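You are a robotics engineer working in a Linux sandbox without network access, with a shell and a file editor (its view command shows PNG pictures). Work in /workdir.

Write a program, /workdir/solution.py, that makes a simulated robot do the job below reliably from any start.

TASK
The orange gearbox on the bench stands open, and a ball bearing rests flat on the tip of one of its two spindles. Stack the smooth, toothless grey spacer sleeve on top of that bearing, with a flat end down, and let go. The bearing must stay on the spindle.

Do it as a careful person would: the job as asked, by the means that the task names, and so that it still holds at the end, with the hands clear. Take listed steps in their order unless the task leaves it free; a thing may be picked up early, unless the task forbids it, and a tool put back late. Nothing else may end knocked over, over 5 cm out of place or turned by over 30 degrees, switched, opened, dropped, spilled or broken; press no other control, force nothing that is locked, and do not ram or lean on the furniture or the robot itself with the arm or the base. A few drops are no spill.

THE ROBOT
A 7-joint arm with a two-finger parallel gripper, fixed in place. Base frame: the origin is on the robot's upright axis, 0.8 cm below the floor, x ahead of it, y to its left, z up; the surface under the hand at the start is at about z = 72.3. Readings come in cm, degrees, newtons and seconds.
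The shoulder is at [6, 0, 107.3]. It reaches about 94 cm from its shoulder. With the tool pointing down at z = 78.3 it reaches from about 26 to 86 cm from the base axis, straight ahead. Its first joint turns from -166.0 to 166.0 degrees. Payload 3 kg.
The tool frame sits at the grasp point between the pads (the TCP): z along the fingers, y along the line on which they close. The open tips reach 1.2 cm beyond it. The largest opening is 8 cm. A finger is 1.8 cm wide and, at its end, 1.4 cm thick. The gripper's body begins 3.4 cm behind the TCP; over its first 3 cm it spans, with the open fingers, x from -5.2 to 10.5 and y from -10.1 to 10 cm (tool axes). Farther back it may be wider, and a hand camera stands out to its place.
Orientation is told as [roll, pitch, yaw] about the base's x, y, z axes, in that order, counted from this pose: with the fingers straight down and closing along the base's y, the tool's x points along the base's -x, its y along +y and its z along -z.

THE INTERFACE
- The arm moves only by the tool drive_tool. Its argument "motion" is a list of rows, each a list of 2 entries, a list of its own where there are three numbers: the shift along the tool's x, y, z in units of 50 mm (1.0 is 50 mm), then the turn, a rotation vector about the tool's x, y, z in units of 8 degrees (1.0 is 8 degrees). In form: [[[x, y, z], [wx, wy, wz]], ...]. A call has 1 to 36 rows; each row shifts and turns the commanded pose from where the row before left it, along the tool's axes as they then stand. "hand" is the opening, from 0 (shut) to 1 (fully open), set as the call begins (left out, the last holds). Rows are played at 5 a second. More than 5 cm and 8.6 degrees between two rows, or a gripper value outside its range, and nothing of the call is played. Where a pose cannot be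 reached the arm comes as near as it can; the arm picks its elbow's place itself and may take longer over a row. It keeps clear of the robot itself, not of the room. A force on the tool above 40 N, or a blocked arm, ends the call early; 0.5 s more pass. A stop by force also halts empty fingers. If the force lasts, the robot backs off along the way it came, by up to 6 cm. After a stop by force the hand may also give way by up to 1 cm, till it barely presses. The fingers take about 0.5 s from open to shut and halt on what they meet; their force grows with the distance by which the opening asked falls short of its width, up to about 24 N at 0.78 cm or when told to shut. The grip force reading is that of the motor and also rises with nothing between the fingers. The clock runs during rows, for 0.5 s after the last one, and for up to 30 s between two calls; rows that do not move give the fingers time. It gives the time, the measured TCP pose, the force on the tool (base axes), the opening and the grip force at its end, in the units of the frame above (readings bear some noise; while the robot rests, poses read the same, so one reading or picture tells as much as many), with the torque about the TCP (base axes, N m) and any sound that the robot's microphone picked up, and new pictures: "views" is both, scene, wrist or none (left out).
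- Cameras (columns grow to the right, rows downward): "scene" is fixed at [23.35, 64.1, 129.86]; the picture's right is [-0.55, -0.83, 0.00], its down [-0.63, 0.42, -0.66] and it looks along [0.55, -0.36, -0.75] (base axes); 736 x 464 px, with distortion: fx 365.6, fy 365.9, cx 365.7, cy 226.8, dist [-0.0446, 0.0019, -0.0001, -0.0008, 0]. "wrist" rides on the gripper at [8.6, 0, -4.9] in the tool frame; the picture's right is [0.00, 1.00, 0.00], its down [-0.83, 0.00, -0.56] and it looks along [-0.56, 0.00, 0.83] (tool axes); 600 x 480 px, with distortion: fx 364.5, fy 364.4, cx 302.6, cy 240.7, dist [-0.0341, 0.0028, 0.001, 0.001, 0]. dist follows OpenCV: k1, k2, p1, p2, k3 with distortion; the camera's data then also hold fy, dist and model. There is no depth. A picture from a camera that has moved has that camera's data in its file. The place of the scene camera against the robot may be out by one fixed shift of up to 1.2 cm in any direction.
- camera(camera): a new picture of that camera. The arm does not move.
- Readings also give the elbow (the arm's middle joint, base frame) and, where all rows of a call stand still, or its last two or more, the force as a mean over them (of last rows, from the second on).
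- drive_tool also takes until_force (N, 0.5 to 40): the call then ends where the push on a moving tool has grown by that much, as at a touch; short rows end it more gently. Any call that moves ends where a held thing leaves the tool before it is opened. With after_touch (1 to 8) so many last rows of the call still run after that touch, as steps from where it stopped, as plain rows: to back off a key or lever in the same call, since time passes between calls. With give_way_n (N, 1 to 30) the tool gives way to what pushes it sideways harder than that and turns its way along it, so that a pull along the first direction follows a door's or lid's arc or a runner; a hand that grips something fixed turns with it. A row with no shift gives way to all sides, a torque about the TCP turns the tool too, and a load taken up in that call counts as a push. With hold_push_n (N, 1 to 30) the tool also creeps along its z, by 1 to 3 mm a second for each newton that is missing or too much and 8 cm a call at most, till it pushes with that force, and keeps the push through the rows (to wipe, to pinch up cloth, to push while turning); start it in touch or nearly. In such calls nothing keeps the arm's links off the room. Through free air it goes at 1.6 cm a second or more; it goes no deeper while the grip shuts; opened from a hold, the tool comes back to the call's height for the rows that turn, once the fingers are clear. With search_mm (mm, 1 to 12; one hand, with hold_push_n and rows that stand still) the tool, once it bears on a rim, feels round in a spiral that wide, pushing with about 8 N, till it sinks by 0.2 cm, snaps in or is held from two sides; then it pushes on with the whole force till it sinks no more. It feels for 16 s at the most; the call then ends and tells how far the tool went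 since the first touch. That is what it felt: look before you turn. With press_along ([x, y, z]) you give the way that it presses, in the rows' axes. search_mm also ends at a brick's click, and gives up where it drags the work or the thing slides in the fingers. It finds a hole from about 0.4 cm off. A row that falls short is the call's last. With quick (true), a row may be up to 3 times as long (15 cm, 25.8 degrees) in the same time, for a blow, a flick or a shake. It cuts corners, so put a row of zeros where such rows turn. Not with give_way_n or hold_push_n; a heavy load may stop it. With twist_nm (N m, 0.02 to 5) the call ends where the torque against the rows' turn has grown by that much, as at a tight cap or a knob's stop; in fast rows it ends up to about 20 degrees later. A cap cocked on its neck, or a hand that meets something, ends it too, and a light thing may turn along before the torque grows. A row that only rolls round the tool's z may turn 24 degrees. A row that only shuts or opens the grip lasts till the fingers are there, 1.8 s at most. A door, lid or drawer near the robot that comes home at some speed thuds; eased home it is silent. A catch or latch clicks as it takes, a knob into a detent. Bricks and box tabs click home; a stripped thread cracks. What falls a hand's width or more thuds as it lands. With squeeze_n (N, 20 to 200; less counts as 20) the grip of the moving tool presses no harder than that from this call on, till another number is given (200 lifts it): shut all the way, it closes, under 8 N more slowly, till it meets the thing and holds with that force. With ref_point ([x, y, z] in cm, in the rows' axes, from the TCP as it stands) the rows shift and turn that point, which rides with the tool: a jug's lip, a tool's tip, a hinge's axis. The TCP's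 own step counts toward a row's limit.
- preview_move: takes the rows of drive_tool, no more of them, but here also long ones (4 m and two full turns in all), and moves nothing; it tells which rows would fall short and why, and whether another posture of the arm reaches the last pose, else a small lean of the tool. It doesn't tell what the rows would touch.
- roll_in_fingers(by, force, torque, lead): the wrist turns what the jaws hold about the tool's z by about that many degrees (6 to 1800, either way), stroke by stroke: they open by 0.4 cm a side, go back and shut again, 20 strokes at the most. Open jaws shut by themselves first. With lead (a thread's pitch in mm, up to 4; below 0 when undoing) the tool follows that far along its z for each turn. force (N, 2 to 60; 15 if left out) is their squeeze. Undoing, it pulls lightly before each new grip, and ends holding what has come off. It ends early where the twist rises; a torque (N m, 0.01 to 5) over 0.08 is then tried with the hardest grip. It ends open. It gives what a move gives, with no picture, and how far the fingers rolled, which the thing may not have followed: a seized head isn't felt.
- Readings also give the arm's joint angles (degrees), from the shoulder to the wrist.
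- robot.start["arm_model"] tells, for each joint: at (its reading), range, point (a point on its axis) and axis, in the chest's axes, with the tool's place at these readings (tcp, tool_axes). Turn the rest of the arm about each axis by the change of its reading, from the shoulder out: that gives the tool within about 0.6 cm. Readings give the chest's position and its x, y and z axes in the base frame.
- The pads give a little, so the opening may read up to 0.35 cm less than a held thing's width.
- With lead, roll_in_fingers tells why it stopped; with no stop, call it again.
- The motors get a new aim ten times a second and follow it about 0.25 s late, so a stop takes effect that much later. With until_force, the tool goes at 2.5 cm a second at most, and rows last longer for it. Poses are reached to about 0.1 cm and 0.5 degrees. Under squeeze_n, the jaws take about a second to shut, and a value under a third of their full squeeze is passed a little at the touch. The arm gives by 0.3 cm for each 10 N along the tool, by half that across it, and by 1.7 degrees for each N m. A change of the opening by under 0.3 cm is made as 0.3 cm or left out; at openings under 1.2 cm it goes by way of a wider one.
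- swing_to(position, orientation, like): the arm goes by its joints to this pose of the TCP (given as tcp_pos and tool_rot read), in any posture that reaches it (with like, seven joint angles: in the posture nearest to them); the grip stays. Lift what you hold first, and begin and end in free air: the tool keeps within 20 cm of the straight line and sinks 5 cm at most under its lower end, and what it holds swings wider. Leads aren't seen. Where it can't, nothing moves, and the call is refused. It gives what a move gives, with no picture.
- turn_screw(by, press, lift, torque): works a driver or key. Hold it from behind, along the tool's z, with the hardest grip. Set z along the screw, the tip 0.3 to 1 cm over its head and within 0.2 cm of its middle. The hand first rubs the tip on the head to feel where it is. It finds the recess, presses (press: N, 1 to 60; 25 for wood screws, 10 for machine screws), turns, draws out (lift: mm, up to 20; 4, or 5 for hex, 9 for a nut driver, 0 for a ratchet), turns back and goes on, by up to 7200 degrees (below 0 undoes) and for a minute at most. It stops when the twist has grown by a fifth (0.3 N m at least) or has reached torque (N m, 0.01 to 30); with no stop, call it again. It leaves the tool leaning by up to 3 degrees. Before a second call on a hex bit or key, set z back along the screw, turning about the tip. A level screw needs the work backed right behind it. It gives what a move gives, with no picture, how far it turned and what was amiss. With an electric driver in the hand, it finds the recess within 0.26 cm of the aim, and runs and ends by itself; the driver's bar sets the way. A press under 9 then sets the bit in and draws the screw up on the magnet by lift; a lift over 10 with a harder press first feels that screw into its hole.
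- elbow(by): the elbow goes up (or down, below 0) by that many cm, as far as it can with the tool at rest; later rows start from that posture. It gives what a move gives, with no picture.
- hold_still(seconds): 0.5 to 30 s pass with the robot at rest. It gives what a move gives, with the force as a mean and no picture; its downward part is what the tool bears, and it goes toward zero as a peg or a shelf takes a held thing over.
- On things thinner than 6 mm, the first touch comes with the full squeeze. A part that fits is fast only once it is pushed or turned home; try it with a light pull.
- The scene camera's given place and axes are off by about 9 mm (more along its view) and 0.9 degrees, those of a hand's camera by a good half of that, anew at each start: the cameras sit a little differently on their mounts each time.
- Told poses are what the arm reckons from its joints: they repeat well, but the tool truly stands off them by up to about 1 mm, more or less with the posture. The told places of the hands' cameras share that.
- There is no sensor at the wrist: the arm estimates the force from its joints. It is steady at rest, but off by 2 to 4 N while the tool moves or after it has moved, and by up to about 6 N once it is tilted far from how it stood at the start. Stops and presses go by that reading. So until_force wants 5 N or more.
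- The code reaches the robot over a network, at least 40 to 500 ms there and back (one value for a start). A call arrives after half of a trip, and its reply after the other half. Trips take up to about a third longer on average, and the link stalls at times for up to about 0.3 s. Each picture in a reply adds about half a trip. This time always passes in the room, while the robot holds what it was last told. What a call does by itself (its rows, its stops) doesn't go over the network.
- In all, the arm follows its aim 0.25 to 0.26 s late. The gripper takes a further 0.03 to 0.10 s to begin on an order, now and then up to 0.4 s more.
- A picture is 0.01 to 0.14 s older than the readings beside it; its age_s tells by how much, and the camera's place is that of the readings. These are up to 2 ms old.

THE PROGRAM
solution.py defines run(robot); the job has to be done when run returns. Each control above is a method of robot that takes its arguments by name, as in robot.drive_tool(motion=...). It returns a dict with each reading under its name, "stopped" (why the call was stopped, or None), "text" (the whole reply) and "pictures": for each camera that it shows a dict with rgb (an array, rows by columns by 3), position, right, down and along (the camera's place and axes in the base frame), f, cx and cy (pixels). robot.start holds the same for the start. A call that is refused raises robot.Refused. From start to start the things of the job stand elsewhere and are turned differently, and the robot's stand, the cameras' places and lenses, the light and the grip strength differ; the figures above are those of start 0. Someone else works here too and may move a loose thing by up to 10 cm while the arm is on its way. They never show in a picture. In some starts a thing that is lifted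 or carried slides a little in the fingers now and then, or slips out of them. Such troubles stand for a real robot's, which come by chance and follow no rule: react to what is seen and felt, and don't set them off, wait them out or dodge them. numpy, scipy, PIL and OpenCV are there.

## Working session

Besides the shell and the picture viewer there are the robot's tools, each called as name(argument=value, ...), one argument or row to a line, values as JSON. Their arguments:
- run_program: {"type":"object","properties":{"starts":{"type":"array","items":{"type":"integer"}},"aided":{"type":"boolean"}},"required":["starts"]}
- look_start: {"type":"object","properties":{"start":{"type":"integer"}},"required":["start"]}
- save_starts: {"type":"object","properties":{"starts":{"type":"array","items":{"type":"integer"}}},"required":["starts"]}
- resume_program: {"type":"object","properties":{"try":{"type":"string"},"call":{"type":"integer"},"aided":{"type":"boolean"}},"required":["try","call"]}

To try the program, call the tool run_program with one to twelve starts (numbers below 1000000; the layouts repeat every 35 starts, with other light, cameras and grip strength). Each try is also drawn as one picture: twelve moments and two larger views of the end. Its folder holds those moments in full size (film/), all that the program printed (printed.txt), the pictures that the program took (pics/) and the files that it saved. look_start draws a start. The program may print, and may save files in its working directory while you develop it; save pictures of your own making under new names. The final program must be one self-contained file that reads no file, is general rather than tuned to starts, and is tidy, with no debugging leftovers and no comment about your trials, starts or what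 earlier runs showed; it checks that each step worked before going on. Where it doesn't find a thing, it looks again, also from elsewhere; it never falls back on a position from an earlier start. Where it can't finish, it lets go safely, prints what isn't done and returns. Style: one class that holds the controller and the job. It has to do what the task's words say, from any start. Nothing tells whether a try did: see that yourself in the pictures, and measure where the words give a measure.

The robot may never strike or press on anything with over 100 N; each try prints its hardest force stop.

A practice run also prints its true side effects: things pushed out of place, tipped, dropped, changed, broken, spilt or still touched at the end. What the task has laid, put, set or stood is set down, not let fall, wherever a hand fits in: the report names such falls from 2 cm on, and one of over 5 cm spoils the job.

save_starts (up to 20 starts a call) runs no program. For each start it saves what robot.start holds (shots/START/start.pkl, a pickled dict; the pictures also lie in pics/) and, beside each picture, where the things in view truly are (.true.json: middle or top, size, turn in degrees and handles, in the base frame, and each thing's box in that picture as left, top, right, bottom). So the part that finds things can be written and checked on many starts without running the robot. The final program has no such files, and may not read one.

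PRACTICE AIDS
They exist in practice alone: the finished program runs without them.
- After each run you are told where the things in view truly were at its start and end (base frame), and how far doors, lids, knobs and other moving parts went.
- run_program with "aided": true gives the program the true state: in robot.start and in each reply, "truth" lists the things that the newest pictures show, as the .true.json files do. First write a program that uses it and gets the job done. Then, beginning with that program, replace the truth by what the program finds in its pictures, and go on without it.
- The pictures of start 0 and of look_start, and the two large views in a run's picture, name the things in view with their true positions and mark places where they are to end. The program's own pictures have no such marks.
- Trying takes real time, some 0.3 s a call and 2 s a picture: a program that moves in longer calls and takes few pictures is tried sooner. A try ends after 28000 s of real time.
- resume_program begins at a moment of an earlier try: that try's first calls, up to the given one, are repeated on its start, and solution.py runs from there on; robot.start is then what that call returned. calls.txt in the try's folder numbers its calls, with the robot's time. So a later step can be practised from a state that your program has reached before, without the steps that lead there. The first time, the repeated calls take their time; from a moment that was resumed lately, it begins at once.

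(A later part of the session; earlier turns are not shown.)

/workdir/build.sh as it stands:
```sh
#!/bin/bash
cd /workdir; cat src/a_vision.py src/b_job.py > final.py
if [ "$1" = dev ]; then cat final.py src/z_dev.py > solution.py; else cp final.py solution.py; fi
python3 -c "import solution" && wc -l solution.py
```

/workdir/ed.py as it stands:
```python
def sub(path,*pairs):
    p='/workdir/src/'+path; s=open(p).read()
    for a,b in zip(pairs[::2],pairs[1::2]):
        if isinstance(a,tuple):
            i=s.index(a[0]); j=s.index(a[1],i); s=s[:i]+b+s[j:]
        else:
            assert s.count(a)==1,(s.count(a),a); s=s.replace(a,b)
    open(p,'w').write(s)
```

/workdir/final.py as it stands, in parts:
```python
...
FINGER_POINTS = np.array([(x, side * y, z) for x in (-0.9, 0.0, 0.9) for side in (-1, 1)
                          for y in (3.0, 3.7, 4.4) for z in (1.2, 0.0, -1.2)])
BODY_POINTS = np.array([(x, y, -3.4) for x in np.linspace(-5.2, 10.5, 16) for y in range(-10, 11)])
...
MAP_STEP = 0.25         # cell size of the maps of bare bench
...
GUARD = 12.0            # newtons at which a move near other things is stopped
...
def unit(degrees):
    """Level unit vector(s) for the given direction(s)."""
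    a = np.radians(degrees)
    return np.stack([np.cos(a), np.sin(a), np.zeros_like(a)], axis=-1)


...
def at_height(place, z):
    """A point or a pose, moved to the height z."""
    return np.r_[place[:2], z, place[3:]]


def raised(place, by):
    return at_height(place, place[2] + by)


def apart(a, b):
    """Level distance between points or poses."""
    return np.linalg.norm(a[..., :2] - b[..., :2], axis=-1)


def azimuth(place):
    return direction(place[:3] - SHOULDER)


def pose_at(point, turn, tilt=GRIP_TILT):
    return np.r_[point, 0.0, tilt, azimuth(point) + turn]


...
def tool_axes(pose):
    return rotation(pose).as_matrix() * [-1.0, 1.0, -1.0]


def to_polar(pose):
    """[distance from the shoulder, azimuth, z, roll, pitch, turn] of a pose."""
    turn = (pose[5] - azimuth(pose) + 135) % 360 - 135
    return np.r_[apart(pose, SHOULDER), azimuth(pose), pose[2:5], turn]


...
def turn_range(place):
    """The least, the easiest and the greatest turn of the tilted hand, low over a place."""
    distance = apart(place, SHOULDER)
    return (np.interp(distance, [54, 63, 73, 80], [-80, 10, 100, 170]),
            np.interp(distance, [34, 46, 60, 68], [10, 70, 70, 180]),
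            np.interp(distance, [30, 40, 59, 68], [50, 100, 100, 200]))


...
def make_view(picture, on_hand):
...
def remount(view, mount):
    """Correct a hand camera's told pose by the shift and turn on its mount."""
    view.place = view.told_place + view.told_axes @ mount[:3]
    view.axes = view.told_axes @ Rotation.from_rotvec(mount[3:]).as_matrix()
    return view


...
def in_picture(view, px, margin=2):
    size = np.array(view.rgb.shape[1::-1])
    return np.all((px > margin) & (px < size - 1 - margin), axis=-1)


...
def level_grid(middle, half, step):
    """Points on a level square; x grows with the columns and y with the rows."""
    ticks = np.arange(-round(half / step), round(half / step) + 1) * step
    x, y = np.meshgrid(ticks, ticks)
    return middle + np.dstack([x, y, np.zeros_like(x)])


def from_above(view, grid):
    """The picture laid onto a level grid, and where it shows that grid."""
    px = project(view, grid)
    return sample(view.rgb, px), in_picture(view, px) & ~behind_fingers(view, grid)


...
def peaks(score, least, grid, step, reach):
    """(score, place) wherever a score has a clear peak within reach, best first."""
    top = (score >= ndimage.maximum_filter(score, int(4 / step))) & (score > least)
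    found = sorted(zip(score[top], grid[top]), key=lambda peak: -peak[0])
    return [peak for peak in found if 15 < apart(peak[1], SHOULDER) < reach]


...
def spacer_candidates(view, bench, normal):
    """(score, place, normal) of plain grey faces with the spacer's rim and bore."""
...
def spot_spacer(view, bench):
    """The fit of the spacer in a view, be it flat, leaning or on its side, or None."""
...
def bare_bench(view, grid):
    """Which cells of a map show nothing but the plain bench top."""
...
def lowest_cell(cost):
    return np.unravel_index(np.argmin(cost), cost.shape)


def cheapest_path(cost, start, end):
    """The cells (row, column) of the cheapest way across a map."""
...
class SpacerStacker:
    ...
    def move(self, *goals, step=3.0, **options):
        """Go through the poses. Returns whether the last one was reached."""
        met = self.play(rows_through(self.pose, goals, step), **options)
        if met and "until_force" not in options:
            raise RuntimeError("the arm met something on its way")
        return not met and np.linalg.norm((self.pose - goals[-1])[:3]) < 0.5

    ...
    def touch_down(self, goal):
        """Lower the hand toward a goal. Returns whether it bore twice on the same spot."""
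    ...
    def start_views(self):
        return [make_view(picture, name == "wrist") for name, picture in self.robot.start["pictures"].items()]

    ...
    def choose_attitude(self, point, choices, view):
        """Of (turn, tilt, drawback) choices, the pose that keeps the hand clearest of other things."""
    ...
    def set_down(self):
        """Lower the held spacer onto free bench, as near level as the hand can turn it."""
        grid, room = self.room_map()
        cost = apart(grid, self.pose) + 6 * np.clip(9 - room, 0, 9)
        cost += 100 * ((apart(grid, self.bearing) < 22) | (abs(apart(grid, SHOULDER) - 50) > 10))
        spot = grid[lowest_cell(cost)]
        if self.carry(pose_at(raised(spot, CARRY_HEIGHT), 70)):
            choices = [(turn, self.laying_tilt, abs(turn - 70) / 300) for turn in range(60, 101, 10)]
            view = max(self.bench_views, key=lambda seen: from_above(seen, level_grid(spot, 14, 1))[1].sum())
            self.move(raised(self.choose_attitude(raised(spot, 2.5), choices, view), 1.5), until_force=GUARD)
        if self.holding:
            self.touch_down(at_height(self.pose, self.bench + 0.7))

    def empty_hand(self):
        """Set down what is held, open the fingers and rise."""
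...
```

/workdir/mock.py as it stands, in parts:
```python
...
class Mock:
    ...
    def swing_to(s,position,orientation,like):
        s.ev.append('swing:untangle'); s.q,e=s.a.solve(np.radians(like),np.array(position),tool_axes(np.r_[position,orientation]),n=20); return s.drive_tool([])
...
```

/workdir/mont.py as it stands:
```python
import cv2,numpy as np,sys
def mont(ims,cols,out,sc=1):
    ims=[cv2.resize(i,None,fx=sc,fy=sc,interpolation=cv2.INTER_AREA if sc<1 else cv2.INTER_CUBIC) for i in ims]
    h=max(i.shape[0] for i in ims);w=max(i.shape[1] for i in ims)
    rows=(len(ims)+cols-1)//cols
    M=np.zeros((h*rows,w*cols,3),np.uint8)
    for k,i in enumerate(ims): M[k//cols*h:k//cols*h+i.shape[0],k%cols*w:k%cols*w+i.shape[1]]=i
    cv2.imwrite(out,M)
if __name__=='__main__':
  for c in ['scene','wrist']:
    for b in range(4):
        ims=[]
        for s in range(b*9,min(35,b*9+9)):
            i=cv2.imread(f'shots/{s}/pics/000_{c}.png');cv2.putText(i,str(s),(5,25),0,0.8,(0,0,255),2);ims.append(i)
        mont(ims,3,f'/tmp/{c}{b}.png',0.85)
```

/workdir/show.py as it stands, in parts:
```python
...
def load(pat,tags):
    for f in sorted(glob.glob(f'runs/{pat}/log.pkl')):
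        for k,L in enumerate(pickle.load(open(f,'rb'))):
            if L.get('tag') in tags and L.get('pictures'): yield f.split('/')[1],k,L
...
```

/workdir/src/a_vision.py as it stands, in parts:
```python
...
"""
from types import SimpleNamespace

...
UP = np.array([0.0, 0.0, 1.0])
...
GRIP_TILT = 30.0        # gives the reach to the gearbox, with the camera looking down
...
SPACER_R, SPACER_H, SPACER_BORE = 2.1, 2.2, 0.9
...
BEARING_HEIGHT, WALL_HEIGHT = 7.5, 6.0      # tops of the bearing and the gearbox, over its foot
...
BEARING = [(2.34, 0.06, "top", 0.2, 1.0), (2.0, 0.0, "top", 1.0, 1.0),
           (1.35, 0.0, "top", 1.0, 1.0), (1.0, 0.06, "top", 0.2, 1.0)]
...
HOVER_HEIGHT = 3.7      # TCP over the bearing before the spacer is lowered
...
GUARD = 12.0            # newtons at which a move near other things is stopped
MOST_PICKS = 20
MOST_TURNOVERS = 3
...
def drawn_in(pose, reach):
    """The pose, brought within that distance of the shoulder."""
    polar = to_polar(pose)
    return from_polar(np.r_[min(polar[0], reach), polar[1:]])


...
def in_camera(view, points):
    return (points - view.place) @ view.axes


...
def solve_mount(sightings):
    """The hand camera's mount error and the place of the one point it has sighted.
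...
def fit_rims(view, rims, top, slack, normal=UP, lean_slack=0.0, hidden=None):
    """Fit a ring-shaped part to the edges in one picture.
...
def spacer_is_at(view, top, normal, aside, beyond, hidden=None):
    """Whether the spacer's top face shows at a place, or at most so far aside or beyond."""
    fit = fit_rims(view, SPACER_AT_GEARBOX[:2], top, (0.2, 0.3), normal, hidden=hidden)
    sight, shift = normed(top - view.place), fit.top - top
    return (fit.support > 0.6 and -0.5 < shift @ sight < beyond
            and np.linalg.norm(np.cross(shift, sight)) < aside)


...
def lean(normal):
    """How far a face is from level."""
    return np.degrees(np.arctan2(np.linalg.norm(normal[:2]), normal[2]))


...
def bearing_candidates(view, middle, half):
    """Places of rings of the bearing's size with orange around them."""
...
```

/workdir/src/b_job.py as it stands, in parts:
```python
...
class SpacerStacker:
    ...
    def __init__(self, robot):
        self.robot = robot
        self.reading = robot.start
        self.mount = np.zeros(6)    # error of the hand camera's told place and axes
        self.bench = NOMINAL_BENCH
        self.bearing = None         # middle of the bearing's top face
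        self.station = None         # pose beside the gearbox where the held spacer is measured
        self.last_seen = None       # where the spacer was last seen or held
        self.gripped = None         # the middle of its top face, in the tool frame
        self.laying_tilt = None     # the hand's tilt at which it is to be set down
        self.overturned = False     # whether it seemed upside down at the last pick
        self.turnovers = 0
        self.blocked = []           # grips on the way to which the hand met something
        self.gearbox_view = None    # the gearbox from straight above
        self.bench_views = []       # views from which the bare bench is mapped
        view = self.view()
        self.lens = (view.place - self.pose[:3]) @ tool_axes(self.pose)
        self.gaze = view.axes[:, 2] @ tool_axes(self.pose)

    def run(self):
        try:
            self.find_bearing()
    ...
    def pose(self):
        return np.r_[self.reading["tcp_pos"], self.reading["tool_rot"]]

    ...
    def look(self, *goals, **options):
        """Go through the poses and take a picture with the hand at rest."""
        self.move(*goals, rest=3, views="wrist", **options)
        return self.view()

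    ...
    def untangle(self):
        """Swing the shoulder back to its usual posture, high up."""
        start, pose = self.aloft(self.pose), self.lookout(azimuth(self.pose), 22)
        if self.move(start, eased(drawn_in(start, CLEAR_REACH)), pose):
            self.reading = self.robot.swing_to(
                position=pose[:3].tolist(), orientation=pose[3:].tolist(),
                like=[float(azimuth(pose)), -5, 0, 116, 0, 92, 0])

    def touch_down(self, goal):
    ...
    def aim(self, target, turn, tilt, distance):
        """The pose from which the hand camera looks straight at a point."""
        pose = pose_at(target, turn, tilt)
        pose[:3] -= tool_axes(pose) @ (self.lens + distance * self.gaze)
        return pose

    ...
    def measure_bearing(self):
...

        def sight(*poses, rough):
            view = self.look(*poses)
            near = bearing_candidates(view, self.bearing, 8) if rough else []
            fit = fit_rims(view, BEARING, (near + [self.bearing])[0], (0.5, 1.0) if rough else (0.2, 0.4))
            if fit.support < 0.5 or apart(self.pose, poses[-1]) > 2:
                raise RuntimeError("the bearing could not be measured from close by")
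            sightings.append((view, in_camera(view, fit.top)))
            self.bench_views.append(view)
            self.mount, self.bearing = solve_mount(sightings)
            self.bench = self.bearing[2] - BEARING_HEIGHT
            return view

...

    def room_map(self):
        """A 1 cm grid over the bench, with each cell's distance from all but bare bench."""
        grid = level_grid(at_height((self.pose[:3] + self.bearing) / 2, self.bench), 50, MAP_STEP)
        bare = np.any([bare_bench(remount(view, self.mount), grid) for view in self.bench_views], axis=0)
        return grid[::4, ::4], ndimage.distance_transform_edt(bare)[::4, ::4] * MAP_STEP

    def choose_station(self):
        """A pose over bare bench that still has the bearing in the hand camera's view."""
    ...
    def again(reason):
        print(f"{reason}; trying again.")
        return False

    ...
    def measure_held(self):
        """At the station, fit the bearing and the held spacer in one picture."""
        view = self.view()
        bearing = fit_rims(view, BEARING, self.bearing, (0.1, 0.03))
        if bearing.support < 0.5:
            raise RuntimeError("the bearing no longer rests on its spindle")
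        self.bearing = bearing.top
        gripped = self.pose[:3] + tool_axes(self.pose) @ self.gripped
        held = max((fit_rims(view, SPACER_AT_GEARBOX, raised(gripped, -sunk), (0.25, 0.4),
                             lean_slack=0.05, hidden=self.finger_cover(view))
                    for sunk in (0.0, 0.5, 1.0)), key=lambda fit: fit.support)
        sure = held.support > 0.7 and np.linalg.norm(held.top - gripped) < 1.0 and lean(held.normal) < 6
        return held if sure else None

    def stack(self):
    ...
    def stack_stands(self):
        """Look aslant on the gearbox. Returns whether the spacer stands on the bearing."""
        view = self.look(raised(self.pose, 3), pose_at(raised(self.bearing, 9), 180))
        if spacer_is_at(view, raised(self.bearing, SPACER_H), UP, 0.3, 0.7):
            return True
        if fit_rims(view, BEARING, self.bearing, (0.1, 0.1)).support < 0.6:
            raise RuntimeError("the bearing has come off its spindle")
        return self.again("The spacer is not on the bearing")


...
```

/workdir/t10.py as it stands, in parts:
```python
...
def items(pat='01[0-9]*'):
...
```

```bash
cd /workdir && cat > t17.py <<'E'
import pickle,sys
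from final import *
import final
from mont import mont
d,t=sys.argv[1],float(sys.argv[2])
L=pickle.load(open(f'runs/{d}/log.pkl','rb'))
l=[l for l in L if l['clock']<t and 'wrist' in (l.get('pictures') or {})][-1]
v=remount(make_view(l['pictures']['wrist'],True),l['mount']); bench=l['B'][2]-7.5
f=spot_spacer(v,bench); point=at_height(f.top,bench+2)
grid=level_grid(at_height(point,bench),16,MAP_STEP)
H=3.5*(from_above(v,grid)[1]&~bare_bench(v,grid))
print(point,turn_range(point),azimuth(point),[(t['name'],t['centre'],t.get('size')) for t in l['truth'] if 'coupling' in t['name'] or 'pulley' in t['name'] or 'finger' in t['name'] or 'tray' in t['name'] or 'gear' in t['name'] or 'battery' in t['name']])
for turn in range(-80,200,10):
    hand=point+np.vstack([FINGER_POINTS,BODY_POINTS])@tool_axes(pose_at(point,turn,30)).T
    c,r,_=np.round((hand-grid[0,0])/MAP_STEP).astype(int).T
    o=np.maximum(H[r,c]-(hand[:,2]-bench),0); fi,b=np.split(o,[len(FINGER_POINTS)])
    print(turn,'%.2f %.2f'%(4*fi.mean(),15*b.mean()),end=' | ')
a=from_above(v,grid)[0][...,::-1].astype(np.uint8); b=a.copy(); b[H>0]//=2
ims=[cv2.resize(x[::-1],(480,480),interpolation=cv2.INTER_NEAREST) for x in (a,b)]
mont(ims,2,'/tmp/a.png')
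E
python3 t17.py 025_start53 80
```

```text
[57.35251569  8.62617402 73.12814633] (np.float64(-80.0), np.float64(70.0), np.float64(100.0)) 9.535497895381083 [('shaft coupling', [54.9, 15.0, 73.2], [3.2, 3.1, 4.0]), ('twenty-four-tooth timing pulley', [55.5, 24.0, 72.2], [4.4, 4.3, 2.0]), ('new spur gear', [55.1, 34.0, 72.2], [5.2, 5.2, 2.0]), ('gripper finger', [56.6, -17.0, 73.0], [6.0, 2.0, 3.5]), ('gripper finger', [51.4, -16.7, 73.0], [6.0, 2.0, 3.5])]
-80 0.00 0.33 | -70 0.22 0.39 | -60 0.44 0.34 | -50 1.23 0.10 | -40 1.45 0.00 | -30 1.71 0.00 | -20 1.84 0.00 | -10 2.04 0.00 | 0 2.62 0.05 | 10 2.98 0.26 | 20 3.00 0.35 | 30 2.61 0.40 | 40 2.00 0.53 | 50 1.49 0.71 | 60 1.43 0.51 | 70 0.58 0.34 | 80 0.47 0.34 | 90 0.14 0.34 | 100 0.00 0.34 | 110 0.22 0.34 | 120 0.44 0.39 | 130 0.99 0.42 | 140 1.21 0.43 | 150 1.62 0.40 | 160 1.49 0.33 | 170 1.96 0.03 | 180 2.49 0.00 | 190 2.80 0.00 | 
```

View /tmp/a.png

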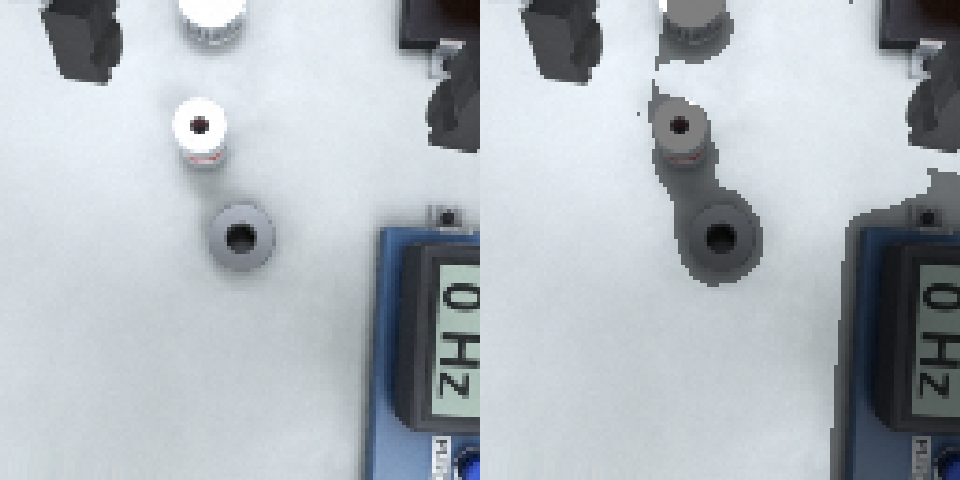

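```bash
cd /workdir && cat > t18.py <<'E'
import pickle,sys,glob
from final import *
P=[]
for p in sorted(glob.glob('runs/01[0-9]*/log.pkl')+glob.glob('runs/02*/log.pkl')):
    L=pickle.load(open(p,'rb')); T={}
    for l in L:
        for t in l.get('truth',[]): T.setdefault((t['name'],round(t['centre'][0]/3),round(t['centre'][1]/3)) if 'centre' in t else 0,t)
    things=[t for k,t in T.items() if k and any(w in k[0] for w in ('coupling','gripper finger','encoder battery','tray','spur','pulley'))]
    seen=[]
    for a,b in zip(L,L[1:]):
        if b.get('args',{}).get('hand')==.7 and 'fly_to' in b['tag'] and 'wrist' in (a.get('pictures') or {}) and a['tcp_pos'][2]>a['B'][2]+5:
            t=[t for t in a.get('truth',[]) if 'spacer' in t['name']]
            if not t or 20<t[0]['tilt']<160: continue
            bench=a['B'][2]-7.5; point=at_height(np.array(t[0]['centre']),bench+2)
            if any(apart(point,s)<2 for s in seen) or apart(point,a['B'])<14: continue
            seen.append(point)
            v=remount(make_view(a['pictures']['wrist'],True),a['mount']); grid=level_grid(at_height(point,bench),16,MAP_STEP)
            P.append(dict(n=p[5:-8],t=a['clock'],point=point,bench=bench,grid=grid,H=from_above(v,grid)[1]&~bare_bench(v,grid),things=things,rgb=from_above(v,grid)[0]))
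pickle.dump(P,open('/tmp/picks.pkl','wb')); print(len(P))
print({t['name']:(t['size'],{k:v for k,v in t.items() if k not in('name','size','centre')}) for t in P[0]['things']})
E
python3 t18.py
```

```text
111
{'parts tray': ([17.0, 11.0, 2.5], {'yaw': -95.0, 'tilt': 0, 'foot_top_z': [72.4, 74.9]}), 'new spur gear': ([5.2, 5.2, 2.0], {'yaw': 175.0, 'tilt': 0, 'foot_top_z': [72.4, 74.4]}), 'twenty-four-tooth timing pulley': ([4.4, 4.3, 2.0], {'yaw': 175.0, 'tilt': 0, 'foot_top_z': [72.4, 74.4]}), 'shaft coupling': ([3.2, 3.1, 4.0], {'yaw': 175.0, 'tilt': 0, 'foot_top_z': [72.4, 76.4]}), 'gripper finger': ([6.0, 2.0, 3.5], {'yaw': -95.0, 'tilt': 0, 'foot_top_z': [72.4, 75.9]})}
```

```bash
cd /workdir && cat > t19.py <<'E'
import pickle,collections
from final import *
P=pickle.load(open('/tmp/picks.pkl','rb')); rng=np.random.default_rng(0)
FINE=np.array([(x,y,-3.4) for x in np.linspace(-5.2,10.5,48) for y in np.arange(-10,10.1,.33)])
def inside(pts,t,m=0):
    d=pts-t['centre']; s=np.array(t['size'])/2
    if any(w in t['name'] for w in('tray','finger')): ok=(abs(d@unit(t['yaw']))<s[0]+m)&(abs(d@unit(t['yaw']+90))<s[1]+m)
    else: ok=np.hypot(d[...,0],d[...,1])<s[0]+m
    return ok&(d[...,2]<s[2])
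C=[]
for p in P:
    for j in range(5):
        point,H=p['point'],p['H']
        if j:
            point=point+np.r_[rng.uniform(-3,3,2),0]; H=(H&(apart(p['grid'],p['point'])>3.3))|(apart(p['grid'],point)<2.8)
        if any(inside(raised(point,-1),t,2.1) for t in p['things']): continue
        least,easiest,most=turn_range(point); rows=[]
        for turn in np.arange(-80,most,6):
            for tilt in (30,10):
                if tilt==30 and turn<least: continue
                A=tool_axes(pose_at(point,turn,tilt)).T
                hand=point+np.vstack([FINGER_POINTS,BODY_POINTS])@A
                c,r,_=np.clip(np.round((hand-p['grid'][0,0])/MAP_STEP).astype(int).T,0,128)
                rows.append((turn,tilt,abs(turn-easiest)/300,H[r,c],hand[:,2]-p['bench'],A))
        C.append((j,point,p,rows))
def ev(h,wf,wb,flat):
    n=collections.Counter()
    for j,point,p,rows in C:
        def cost(r):
            k=len(FINGER_POINTS)
            return wf*np.maximum(r[3][:k]*h[0]-r[4][:k],0).mean()+wb*np.maximum(r[3][k:]*h[1]-r[4][k:],0).mean()+r[2]+(r[1]==10)*(flat if r[0]>=turn_range(point)[0] else min(flat,1))
        r=min(rows,key=cost); n['flat']+=r[1]==10; n['flat0']+=r[1]==10 and j==0
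        for t in p['things']:
            if inside(point+FINE@r[5],t).any(): n['B '+t['name'].split()[-1]]+=1
            if inside(point+FINGER_POINTS@r[5],t).any(): n['F '+t['name'].split()[-1]]+=1
    print(h,wf,wb,flat,dict(sorted(n.items())))
print(len(C))
ev((3.5,3.5),4,15,99)
for h in ((3.5,3.5),(4,4)):
  for wb in (15,40,80):
    for flat in (1,.5): ev(h,4,wb,flat)
E
python3 t19.py
```

```text
525
(3.5, 3.5) 4 15 99 {'B coupling': 2, 'B tray': 40, 'F gear': 1, 'F tray': 3, 'flat': 2, 'flat0': 0}
(3.5, 3.5) 4 15 1 {'B coupling': 2, 'B tray': 25, 'F gear': 1, 'F tray': 2, 'flat': 21, 'flat0': 6}
(3.5, 3.5) 4 15 0.5 {'B coupling': 2, 'B tray': 8, 'F gear': 1, 'F tray': 3, 'flat': 64, 'flat0': 16}
(3.5, 3.5) 4 40 1 {'B coupling': 1, 'B tray': 6, 'F gear': 1, 'F tray': 2, 'flat': 65, 'flat0': 16}
(3.5, 3.5) 4 40 0.5 {'B tray': 6, 'F tray': 3, 'flat': 83, 'flat0': 22}
(3.5, 3.5) 4 80 1 {'B tray': 6, 'F tray': 2, 'flat': 70, 'flat0': 17}
(3.5, 3.5) 4 80 0.5 {'B tray': 6, 'F tray': 3, 'flat': 93, 'flat0': 24}
(4, 4) 4 15 1 {'B coupling': 2, 'B tray': 6, 'F gear': 1, 'F tray': 2, 'flat': 55, 'flat0': 14}
(4, 4) 4 15 0.5 {'B tray': 6, 'F tray': 3, 'flat': 82, 'flat0': 22}
(4, 4) 4 40 1 {'B tray': 6, 'F tray': 2, 'flat': 72, 'flat0': 18}
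(4, 4) 4 40 0.5 {'B tray': 6, 'F tray': 3, 'flat': 101, 'flat0': 31}
(4, 4) 4 80 1 {'B tray': 4, 'F tray': 2, 'flat': 84, 'flat0': 22}
(4, 4) 4 80 0.5 {'B tray': 4, 'F tray': 3, 'flat': 115, 'flat0': 32}
```

```bash
cd /workdir && cat > drops.py <<'E'
import pickle,sys,glob
from final import *
for p in sorted(glob.glob('runs/'+sys.argv[1]+'/log.pkl')):
    L=pickle.load(open(p,'rb'))
    for k,l in enumerate(L):
        if 'left the tool' in (l.get('stopped') or '') and l.get('B') is not None:
            t=next((t for m in L[k+2:] for t in m.get('truth',[]) if 'spacer' in t['name']),None)
            pol=to_polar(np.r_[l['tcp_pos'],l['tool_rot']])
            print(p[5:-8],'h %.1f tilt %.0f turn %.0f r %.0f toB %.0f'%(pol[2]-l['B'][2]+7.5,pol[4],pol[5],pol[0],apart(np.array(l['tcp_pos']),l['B'])),t and (t['tilt'],round(float(apart(np.array(t['centre']),np.array(l['tcp_pos']))),1)))
E
python3 drops.py '0[12]*'
```

```text
010_start1 h 6.0 tilt 30 turn 197 r 66 toB 35 (0, 4.9)
010_start1 h 5.9 tilt 30 turn 194 r 65 toB 36 (0, 3.9)
010_start1 h 11.2 tilt 30 turn 180 r 70 toB 10 (180, 1.4)
010_start1 h 11.2 tilt 30 turn 161 r 69 toB 11 (153, 1.5)
010_start13 h 6.0 tilt 30 turn 88 r 43 toB 39 (0, 7.9)
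010_start8 h 6.0 tilt 30 turn 83 r 54 toB 46 (0, 5.2)
010_start8 h 6.0 tilt 30 turn 120 r 41 toB 38 (0, 4.5)
010_start8 h 6.1 tilt 30 turn 115 r 42 toB 37 (0, 5.0)
011_start9 h 6.0 tilt 30 turn 80 r 59 toB 33 (0, 2.7)
011_start9 h 5.9 tilt 30 turn 162 r 64 toB 30 (0, 6.6)
011_start9 h 5.9 tilt 29 turn 170 r 70 toB 27 (0, 6.4)
011_start9 h 6.0 tilt 30 turn 54 r 66 toB 30 (0, 2.9)
012_start11 h 6.0 tilt 30 turn 62 r 56 toB 31 (0, 2.3)
012_start11 h 6.0 tilt 30 turn 118 r 60 toB 26 (0, 3.0)
013_start16 h 5.8 tilt 30 turn 100 r 42 toB 33 (0, 0.2)
013_start18 h 5.8 tilt 30 turn 89 r 38 toB 42 (0, 0.3)
013_start18 h 6.0 tilt 30 turn 32 r 49 toB 37 (0, 3.5)
013_start18 h 5.9 tilt 30 turn 105 r 54 toB 33 (0, 5.0)
016_start16 h 6.7 tilt 40 turn 57 r 38 toB 41 (0, 2.3)
016_start16 h 6.0 tilt 30 turn 70 r 48 toB 33 (0, 2.8)
016_start16 h 7.6 tilt 8 turn 115 r 59 toB 20 (0, 2.9)
019_start21 h 4.2 tilt -16 turn 45 r 48 toB 34 (180, 2.7)
019_start21 h 6.0 tilt 20 turn 73 r 51 toB 31 (0, 3.9)
019_start21 h 6.0 tilt 23 turn 66 r 52 toB 32 (0, 2.7)
019_start27 h 6.0 tilt 28 turn 70 r 52 toB 43 (0, 2.3)
019_start27 h 6.0 tilt 30 turn -70 r 43 toB 47 (0, 2.3)
019_start27 h 6.0 tilt 9 turn 99 r 55 toB 37 (0, 6.2)
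019_start27 h 6.1 tilt 20 turn 74 r 56 toB 37 (0, 3.1)
019_start27 h 6.0 tilt 25 turn 61 r 57 toB 36 (0, 2.9)
019_start27 h 10.1 tilt 8 turn 162 r 62 toB 15 (0, 3.0)
025_start36 h 6.0 tilt 10 turn 95 r 55 toB 47 (0, 4.7)
025_start36 h 11.3 tilt 30 turn 175 r 71 toB 12 (180, 1.4)
025_start36 h 9.9 tilt 13 turn 87 r 66 toB 16 (92, 10.2)
025_start36 h 6.0 tilt 30 turn 43 r 60 toB 22 (180, 12.9)
025_start36 h 6.0 tilt 19 turn 76 r 53 toB 27 (0, 3.3)
025_start37 h 6.0 tilt 15 turn 85 r 42 toB 44 (0, 0.8)
025_start37 h 6.0 tilt 8 turn 109 r 54 toB 34 (0, 6.0)
025_start43 h 6.0 tilt 8 turn 110 r 52 toB 41 (0, 2.5)
025_start44 h 6.1 tilt 8 turn 133 r 73 toB 26 (0, 6.6)
025_start53 h 5.9 tilt 8 turn 127 r 58 toB 26 (0, 6.2)
025_start53 h 11.2 tilt 8 turn 161 r 65 toB 14 (20, 6.2)
```

```bash
cd /workdir && cat > margins.py <<'E'
import pickle,glob,sys,collections,re,numpy as np
S=collections.defaultdict(list); AT=collections.defaultdict(list)
for p in sorted(sum((glob.glob('runs/'+a+'/fits.pkl') for a in sys.argv[1:]),[])):
    best={}
    for f in pickle.load(open(p,'rb')):
        key=(f['k'],f['who'],f['key'])
        if key not in best or f['sup']>best[key]['sup']: best[key]=f
    n=0
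    for (k,who,key),f in best.items():
        if who=='measure_bearing': n+=1; who+=str(n)
        S[who,key].append((round(float(f['sup']),2),p[5:-9]))
for k,v in S.items(): v.sort(); print(k,len(v),'med',v[len(v)//2][0],'low',v[:4])
E
python3 margins.py '01[2-9]*' '02*'
```

```text
('measure_bearing1', 'ball') 42 med 0.95 low [(0.82, '022_start30'), (0.84, '024_start30'), (0.88, '018_start24'), (0.89, '016_start20')]
('measure_bearing2', 'ball') 42 med 0.96 low [(0.86, '024_start30'), (0.88, '022_start30'), (0.89, '012_start10'), (0.89, '022_start23')]
('measure_bearing3', 'ball') 42 med 1.0 low [(0.99, '012_start3'), (0.99, '012_start30'), (0.99, '013_start16'), (0.99, '018_start24')]
('measure_bearing4', 'ball') 42 med 0.92 low [(0.82, '012_start23'), (0.83, '022_start23'), (0.85, '019_start21'), (0.86, '018_start32')]
('measure_bearing5', 'ball') 42 med 0.97 low [(0.85, '021_start30'), (0.85, '022_start30'), (0.89, '021_start23'), (0.89, '024_start30')]
('pick_spacer/find_spacer', 'spacer') 215 med 0.92 low [(0.67, '022_start10'), (0.68, '022_start10'), (0.72, '019_start21'), (0.72, '022_start10')]
('pick_spacer/refit', 'spacer') 211 med 0.82 low [(0.0, '025_start43'), (0.02, '024_start3'), (0.03, '022_start10'), (0.06, '013_start18')]
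('stack/measure_held', 'ball') 56 med 0.9 low [(0.47, '013_start16'), (0.82, '022_start30'), (0.83, '021_start23'), (0.83, '022_start23')]
('stack/measure_held', 'spacer') 55 med 0.91 low [(0.76, '025_start48'), (0.78, '021_start23'), (0.8, '012_start11'), (0.8, '025_start51')]
('stack/lower_onto_bearing', 'spacer') 147 med 1.0 low [(0.82, '013_start18'), (0.88, '013_start16'), (0.89, '022_start30'), (0.9, '016_start20')]
('stack_stands', 'spacer') 38 med 0.97 low [(0.17, '016_start16'), (0.93, '025_start41'), (0.93, '025_start44'), (0.95, '012_start3')]
('stack_stands', 'ball') 1 med 0.21 low [(0.21, '016_start16')]
('close_on/refit', 'spacer') 76 med 0.82 low [(0.5, '025_start53'), (0.55, '022_start23'), (0.59, '023_start10'), (0.6, '025_start36')]
('find_spacer/likely_places', 'spacer') 3 med 0.74 low [(0.67, '023_start3'), (0.74, '022_start10'), (0.94, '022_start10')]
```

```bash
cd /workdir && grep -v "^ *$" runs/016_start16/printed.txt | tail -n 32 | sed -E 's/ F \[[^]]*\]//' | cut -c1-170; grep -h "stack/measure_held spacer" runs/025_start48/printed.txt runs/025_start51/printed.txt | cut -c1-170
```

```text
675.1 look/move 16 [66.49, 32.39, 83.33] [1.1, 28.6, -156.2] gap 4.11  SHORT
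    fit stack/measure_held ball sup 1.00 moved [ 0.02  0.01 -0.02] lean [0. 0.] ERR [0.01, -0.01, -0.13, 0]
    fit stack/measure_held spacer sup 0.95 moved [ 0.01 -0.09 -0.42] lean [-0.3  0.5] ERR [0.02, 0.0, -0.06, 1]
    fit stack/measure_held spacer sup 0.95 moved [ 0.   -0.09  0.08] lean [-0.3  0.5] ERR [0.02, 0.0, -0.06, 1]
    fit stack/measure_held spacer sup 0.95 moved [ 0.   -0.09  0.58] lean [-0.3  0.6] ERR [0.02, 0.0, -0.06, 1]
678.7 look/move 10 [73.62, 30.6, 81.22] [0.6, 28.6, -156.5] gap 4.11  
    fit stack/lower_onto_bearing spacer sup 1.00 moved [0.02 0.01 0.08] lean [-0.1  0.2] ERR [0.04, -0.06, 0.01, 0]
    AT True across 0.014 along -0.08 e 0.112 lean 0.21 dz 0.66
682.6 stack/lower_onto_bearing 25 [73.48, 30.61, 80.79] [0.8, 28.1, -156.8] gap 4.11 stopped in row 16: the force on the tool changed by as much as was ask 
685.0 look/move 5 [73.56, 30.71, 81.14] [0.8, 28.1, -156.8] gap 4.11  
    fit stack/lower_onto_bearing spacer sup 1.00 moved [-0.08 -0.04 -0.15] lean [0.2 0.4] ERR [-0.04, -0.13, -0.07, 2]
    AT True across 0.008 along 0.18 e 0.104 lean 0.50 dz 0.61
688.8 stack/lower_onto_bearing 24 [73.51, 30.7, 80.78] [0.8, 28.1, -156.8] gap 4.11 stopped in row 16: the force on the tool changed by as much as was ask 
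691.1 look/move 5 [73.49, 30.58, 81.12] [0.7, 28.2, -156.8] gap 4.11  
    fit stack/lower_onto_bearing spacer sup 1.00 moved [-0.07 -0.04 -0.15] lean [0.2 0.4] ERR [-0.01, -0.08, -0.08, 2]
    AT True across 0.008 along 0.17 e 0.075 lean 0.46 dz 0.60
695.0 stack/lower_onto_bearing 22 [73.56, 30.66, 80.77] [0.8, 28.1, -156.8] gap 4.11 stopped in row 16: the force on the tool changed by as much as was ask 
697.5 look/move 5 [73.53, 30.78, 81.21] [0.8, 28.1, -156.7] gap 4.11  
    fit stack/lower_onto_bearing spacer sup 1.00 moved [-0.08 -0.04 -0.15] lean [0.2 0.5] ERR [-0.04, -0.04, -0.1, 2]
    AT True across 0.009 along 0.17 e 0.193 lean 0.51 dz 0.68
701.1 stack/lower_onto_bearing 25 [73.59, 30.62, 80.76] [0.8, 28.2, -156.8] gap 4.11 stopped in row 15: the force on the tool changed by as much as was ask 
    fit stack/lower_onto_bearing spacer sup 1.00 moved [-0.07 -0.04 -0.14] lean [0.2 0.4] ERR [0.01, -0.01, -0.15, 2]
    AT True across 0.007 along 0.17 e 0.066 lean 0.48 dz 0.22
703.0 stack 5 [73.59, 30.62, 80.76] [0.8, 28.2, -156.8] gap 5.61  
705.1 stack/move 8 [73.58, 30.61, 84.75] [0.8, 28.2, -156.8] gap 5.61  
706.7 look/move 5 [73.55, 30.5, 87.31] [0.0, 30.1, -155.8] gap 5.61  
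    fit stack_stands spacer sup 0.17 moved [-0.05 -0.14  0.56] lean [0. 0.] ERR [-2.83, -1.35, 3.04, 89]
    AT False across 0.271 along -0.51 e 0.000 lean 0.00 dz 0.00
    fit stack_stands ball sup 0.21 moved [-0.32 -0.24 -0.18] lean [0. 0.] ERR [-3.3, 2.75, 0.3, 90]
708.2 let_go_safely/empty_hand 4 [73.55, 30.5, 87.31] [0.0, 30.1, -155.8] gap 5.61  
709.4 empty_hand/move 3 [73.55, 30.5, 87.31] [0.0, 30.1, -155.8] gap 5.61  
Not done: the spacer is not stacked on the bearing, because the bearing has come off its spindle.
    fit stack/measure_held spacer sup 0.76 moved [-0.02 -0.02 -0.09] lean [ 0.3 -0.1] ERR [-0.03, -0.05, 0.05, 0]
    fit stack/measure_held spacer sup 0.70 moved [-0.02 -0.03  0.41] lean [ 0.3 -0.1] ERR [-0.03, -0.05, 0.04, 0]
    fit stack/measure_held spacer sup 0.76 moved [-0.02 -0.03  0.91] lean [ 0.3 -0.1] ERR [-0.03, -0.05, 0.04, 0]
    fit stack/measure_held spacer sup 0.80 moved [-0.02 -0.02 -0.2 ] lean [-2.6 -0.1] ERR [-0.06, -0.06, -0.04, 3]
    fit stack/measure_held spacer sup 0.80 moved [-0.02 -0.02  0.29] lean [-2.6 -0.1] ERR [-0.06, -0.06, -0.05, 3]
    fit stack/measure_held spacer sup 0.80 moved [-0.02 -0.02  0.79] lean [-2.6 -0.1] ERR [-0.06, -0.06, -0.05, 3]
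```

```bash
cd /workdir && cat > atstat.py <<'E'
import glob,re,sys,numpy as np
A=[]
for p in sorted(sum((glob.glob('runs/'+a+'/printed.txt') for a in sys.argv[1:]),[])):
    for m in re.finditer(r'lower_onto_bearing spacer sup (\S+).*ERR (.*)\n +AT (\w+) across (\S+) along (\S+) e (\S+) lean (\S+) dz (\S+)',open(p).read()):
        A.append((float(m[4]),float(m[5]),m[3],m[2],p[5:-12],m[8]))
a=np.array([x[:2] for x in A]); print(len(a),np.percentile(a,[1,10,50,90,97,100],axis=0).T.round(3))
for x in sorted(A)[-8:]: print(x)
for x in sorted(A,key=lambda x:x[1])[-12:]: print(x)
E
python3 atstat.py '01[289]*' '02*'
```

```text
83 [[ 0.002  0.003  0.013  0.024  0.073  0.203]
 [-0.112 -0.1   -0.05   0.01   0.09   0.24 ]]
(0.028, -0.12, 'True', '[-0.02, 0.03, 0.1, 0]', '025_start51', '0.68')
(0.028, -0.1, 'True', '[-0.01, -0.17, 0.0, 0]', '012_start3', '0.01')
(0.03, -0.11, 'True', '[0.02, -0.08, -0.02, 0]', '012_start3', '0.68')
(0.041, -0.01, 'True', '[0.03, -0.05, -0.06, 0]', '025_start41', '0.14')
(0.042, -0.01, 'True', '[-0.04, 0.02, 0.0, 0]', '025_start41', '0.60')
(0.1, 0.15, 'False', '[0.07, 0.05, 0.09, 1]', '012_start11', '0.72')
(0.154, 0.18, 'False', '[-0.0, 0.07, 0.01, 0]', '012_start11', '0.69')
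(0.203, 0.24, 'False', '[0.05, -0.01, 0.1, 1]', '012_start11', '0.66')
(0.006, 0.0, 'True', '[0.1, -0.11, 0.15, 0]', '025_start44', '0.66')
(0.003, 0.01, 'True', '[0.06, 0.05, 0.27, 179]', '018_start32', '0.56')
(0.008, 0.01, 'True', '[-0.07, -0.05, 0.05, 0]', '022_start30', '0.76')
(0.006, 0.01, 'True', '[-0.02, -0.01, 0.04, 0]', '022_start30', '0.06')
(0.006, 0.01, 'True', '[-0.06, -0.04, 0.05, 0]', '024_start30', '0.68')
(0.004, 0.01, 'True', '[0.05, -0.1, 0.04, 0]', '024_start30', '0.08')
(0.006, 0.01, 'True', '[0.1, -0.14, 0.21, 0]', '025_start44', '0.12')
(0.003, 0.01, 'True', '[-0.08, -0.0, 0.03, 0]', '025_start60', '0.71')
(0.002, 0.02, 'True', '[-0.02, 0.04, 0.04, 1]', '025_start60', '0.13')
(0.1, 0.15, 'False', '[0.07, 0.05, 0.09, 1]', '012_start11', '0.72')
(0.154, 0.18, 'False', '[-0.0, 0.07, 0.01, 0]', '012_start11', '0.69')
(0.203, 0.24, 'False', '[0.05, -0.01, 0.1, 1]', '012_start11', '0.66')
```

```bash
cd /workdir && python3 - <<'E'
from ed import sub
sub('a_vision.py','MOST_PICKS = 20','MOST_PICKS = 30','from types import','from contextlib import suppress\nfrom types import')
sub('b_job.py',
'''            self.reading = self.robot.swing_to(
                position=pose[:3].tolist(), orientation=pose[3:].tolist(),
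                like=[float(azimuth(pose)), -5, 0, 116, 0, 92, 0])
''','''            with suppress(self.robot.Refused):
                self.reading = self.robot.swing_to(
                    position=pose[:3].tolist(), orientation=pose[3:].tolist(),
                    like=[float(azimuth(pose)), -5, 0, 116, 0, 92, 0])
''',
('        def sight(*poses','    def room_map'),
'''        def sight(*way, rough):
            for lift in (0, 1.5, 3):
                view = self.look(*(raised(pose, lift) for pose in way))
                near = bearing_candidates(view, self.bearing, 8) if rough else []
                slack = (0.5, 1.0) if rough else (0.2, 0.4)
                fit = fit_rims(view, BEARING, (near + [self.bearing])[0], slack)
                if fit.support > 0.5 and apart(self.pose, way[-1]) < 2:
                    sightings.append((view, in_camera(view, fit.top)))
                    self.bench_views.append(view)
                    self.mount, self.bearing = solve_mount(sightings)
                    self.bench = self.bearing[2] - BEARING_HEIGHT
                    return view
            raise RuntimeError("the bearing could not be measured from close by")

        def facing(turn, tilt, reach):
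            return drawn_in(self.aim(self.bearing, turn, tilt, 25), reach)

        sight(facing(0, -5, 75), rough=True)
        sight(facing(90, 0, 76), rough=True)
        self.gearbox_view = sight(facing(180, 15, 76), facing(180, GRIP_TILT, 90), rough=True)
        self.station = self.choose_station()
        sight(raised(self.station, 4), self.station, rough=False)
        sight(pose_at(raised(self.bearing, HOVER_HEIGHT), 180), rough=False)

    def confirm_bearing(self):
        """Fit the bearing at its place, if need be in a second picture from a little higher."""
        fit = fit_rims(self.view(), BEARING, self.bearing, (0.1, 0.03))
        if fit.support < 0.55:
            fit = fit_rims(self.look(raised(self.pose, 1)), BEARING, self.bearing, (0.1, 0.03))
        if fit.support < 0.55:
            raise RuntimeError("the bearing no longer rests on its spindle")
        self.bearing = fit.top

''',
'''        view = self.view()
        bearing = fit_rims(view, BEARING, self.bearing, (0.1, 0.03))
        if bearing.support < 0.5:
            raise RuntimeError("the bearing no longer rests on its spindle")
        self.bearing = bearing.top
        gripped''','''        self.confirm_bearing()
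        view = self.view()
        gripped''',
'''        sure = held.support > 0.7 and np.linalg.norm(held.top - gripped) < 1.0 and lean(held.normal) < 6
        return held if sure else None
''','''        slid = np.linalg.norm(held.top - gripped) > 1.0 or lean(held.normal) > 6
        return held if held.support > 0.62 and not slid else None
''',
('        view = self.look(raised(self.pose, 3), pose_at(raised(self.bearing, 9)','        return self.again("The spacer is not on'),
'''        for height in (9, 12):
            view = self.look(raised(self.pose, 3), pose_at(raised(self.bearing, height), 180))
            if spacer_is_at(view, raised(self.bearing, SPACER_H), UP, 0.3, 0.7):
                return True
        self.confirm_bearing()
''')
E
./build.sh; awk 'length>100{print FILENAME":"FNR": "$0}' src/a_vision.py src/b_job.py
```

```text
1004 solution.py
src/a_vision.py:306:     cap = np.maximum(strength - 0.7 * height[:, None], 0) * (abs(offsets - offsets[peak, None]) < 1.5)
src/a_vision.py:449:     return [(*peak, normal) for peak in peaks(score * in_picture(view, px, 5), least, grid, step, 86)]
src/a_vision.py:495:     graph = coo_matrix((length * (cost.flat[here] + cost.flat[there]), (here, there)), (cost.size,) * 2)
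src/b_job.py:151:         return [make_view(picture, name == "wrist") for name, picture in self.robot.start["pictures"].items()]
src/b_job.py:156:         hints = [place for view in self.start_views() for place in bearing_candidates(view, level, 96)[:1]]
src/b_job.py:175:         found = [peak for view in views + self.start_views() for peak in spacer_candidates(view, self.bench, UP)]
src/b_job.py:219:         bare = np.any([bare_bench(remount(view, self.mount), grid) for view in self.bench_views], axis=0)
src/b_job.py:225:         short, aside = ((self.bearing - grid) @ unit(azimuth(self.bearing) + side) for side in (0, 90))
src/b_job.py:235:         return self.aim(at_height(place, self.bench + SPACER_H), turn_range(place)[1], GRIP_TILT, 24)
src/b_job.py:272:         """Of (turn, tilt, drawback) choices, the pose that keeps the hand clearest of other things."""
src/b_job.py:282:             hand = point + np.vstack([FINGER_POINTS, BODY_POINTS]) @ tool_axes(pose_at(point, turn, tilt)).T
src/b_job.py:296:         """A grip across a level diameter, or by the ends if the spacer has rolled against something."""
src/b_job.py:389:         cells = cheapest_path(cost, lowest_cell(apart(grid, self.pose)), lowest_cell(apart(grid, goal)))
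src/b_job.py:408:             choices = [(turn, self.laying_tilt, abs(turn - 70) / 300) for turn in range(60, 101, 10)]
src/b_job.py:409:             view = max(self.bench_views, key=lambda seen: from_above(seen, level_grid(spot, 14, 1))[1].sum())
src/b_job.py:410:             self.move(raised(self.choose_attitude(raised(spot, 2.5), choices, view), 1.5), until_force=GUARD)
src/b_job.py:456:             self.look(raised(self.pose, 0.2), raised(self.pose, 2), at_height(self.station, self.pose[2] + 2),
```

```bash
cd /workdir && python3 - <<'E'
from ed import sub
sub('a_vision.py',
'''    cap = np.maximum(strength - 0.7 * height[:, None], 0) * (abs(offsets - offsets[peak, None]) < 1.5)
''','''    near_peak = abs(offsets - offsets[peak, None]) < 1.5
    cap = np.maximum(strength - 0.7 * height[:, None], 0) * near_peak
''',
'''    return [(*peak, normal) for peak in peaks(score * in_picture(view, px, 5), least, grid, step, 86)]
''','''    found = peaks(score * in_picture(view, px, 5), least, grid, step, 86)
    return [(*peak, normal) for peak in found]
''',
'''    graph = coo_matrix((length * (cost.flat[here] + cost.flat[there]), (here, there)), (cost.size,) * 2)
''','''    fare = length * (cost.flat[here] + cost.flat[there])
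    graph = coo_matrix((fare, (here, there)), (cost.size, cost.size))
''')
sub('b_job.py',
'''        return [make_view(picture, name == "wrist") for name, picture in self.robot.start["pictures"].items()]
''','''        return [make_view(picture, name == "wrist")
                for name, picture in self.robot.start["pictures"].items()]
''',
'''        hints = [place for view in self.start_views() for place in bearing_candidates(view, level, 96)[:1]]
''','''        hints = [place for view in self.start_views()
                 for place in bearing_candidates(view, level, 96)[:1]]
''',
'''        found = [peak for view in views + self.start_views() for peak in spacer_candidates(view, self.bench, UP)]
''','''        found = [peak for view in views + self.start_views()
                 for peak in spacer_candidates(view, self.bench, UP)]
''',
'''        bare = np.any([bare_bench(remount(view, self.mount), grid) for view in self.bench_views], axis=0)
''','''        bare = np.any([bare_bench(remount(view, self.mount), grid)
                       for view in self.bench_views], axis=0)
''',
'''        short, aside = ((self.bearing - grid) @ unit(azimuth(self.bearing) + side) for side in (0, 90))
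''','''        short, aside = ((self.bearing - grid) @ unit(azimuth(self.bearing) + side)
                        for side in (0, 90))
''',
'''        return self.aim(at_height(place, self.bench + SPACER_H), turn_range(place)[1], GRIP_TILT, 24)
''','''        place = at_height(place, self.bench + SPACER_H)
        return self.aim(place, turn_range(place)[1], GRIP_TILT, 24)
''',
'''"""Of (turn, tilt, drawback) choices, the pose that keeps the hand clearest of other things."""''',
'''"""Of (turn, tilt, drawback) choices, the pose that is clearest of other things."""''',
'''            hand = point + np.vstack([FINGER_POINTS, BODY_POINTS]) @ tool_axes(pose_at(point, turn, tilt)).T
''','''            axes = tool_axes(pose_at(point, turn, tilt))
            hand = point + np.vstack([FINGER_POINTS, BODY_POINTS]) @ axes.T
''',
'''"""A grip across a level diameter, or by the ends if the spacer has rolled against something."""''',
'''"""A grip across a level diameter, or by the ends if it has rolled against something."""''',
'''        cells = cheapest_path(cost, lowest_cell(apart(grid, self.pose)), lowest_cell(apart(grid, goal)))
''','''        start, end = (lowest_cell(apart(grid, pose)) for pose in (self.pose, goal))
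        cells = cheapest_path(cost, start, end)
''',
('            choices = [(turn, self.laying_tilt','        if self.holding:\n            self.touch_down(at_height(self.pose, self.bench + 0.7))\n\n    def empty'),
'''            choices = [(turn, self.laying_tilt, abs(turn - 70) / 300)
                       for turn in range(60, 101, 10)]
            around = level_grid(spot, 14, 1)
            view = max(self.bench_views, key=lambda seen: from_above(seen, around)[1].sum())
            laying = self.choose_attitude(raised(spot, 2.5), choices, view)
            self.move(raised(laying, 1.5), until_force=GUARD)
''',
'''            self.look(raised(self.pose, 0.2), raised(self.pose, 2), at_height(self.station, self.pose[2] + 2),
                      self.station, step=1.5)
''','''            self.look(raised(self.pose, 0.2), raised(self.pose, 2),
                      at_height(self.station, self.pose[2] + 2), self.station, step=1.5)
''')
E
./build.sh; awk 'length>100{print FILENAME":"FNR": "$0}' src/a_vision.py src/b_job.py; python3 -m pyflakes final.py 2>&1 | head; WILD=1 python3 mock.py 200 0.5 1.99; ./build.sh dev
```

```text
1018 solution.py
python3.13: No module named pyflakes
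done 200 of 200 first short Counter({'swing:untangle': 52, 'short:stack_stands': 1}) rows 590.0 carry 70.5
j3 [29. 47. 53. 56.] j5 [60. 77. 85. 95.]
failed [] short [(1, 'untangle'), (2, 'untangle'), (4, 'untangle'), (10, 'untangle'), (18, 'untangle'), (19, 'untangle'), (21, 'untangle'), (25, 'untangle'), (28, 'untangle'), (29, 'untangle'), (32, 'untangle'), (37, 'untangle'), (40, 'untangle'), (43, 'untangle'), (51, 'untangle')]
1056 solution.py
```

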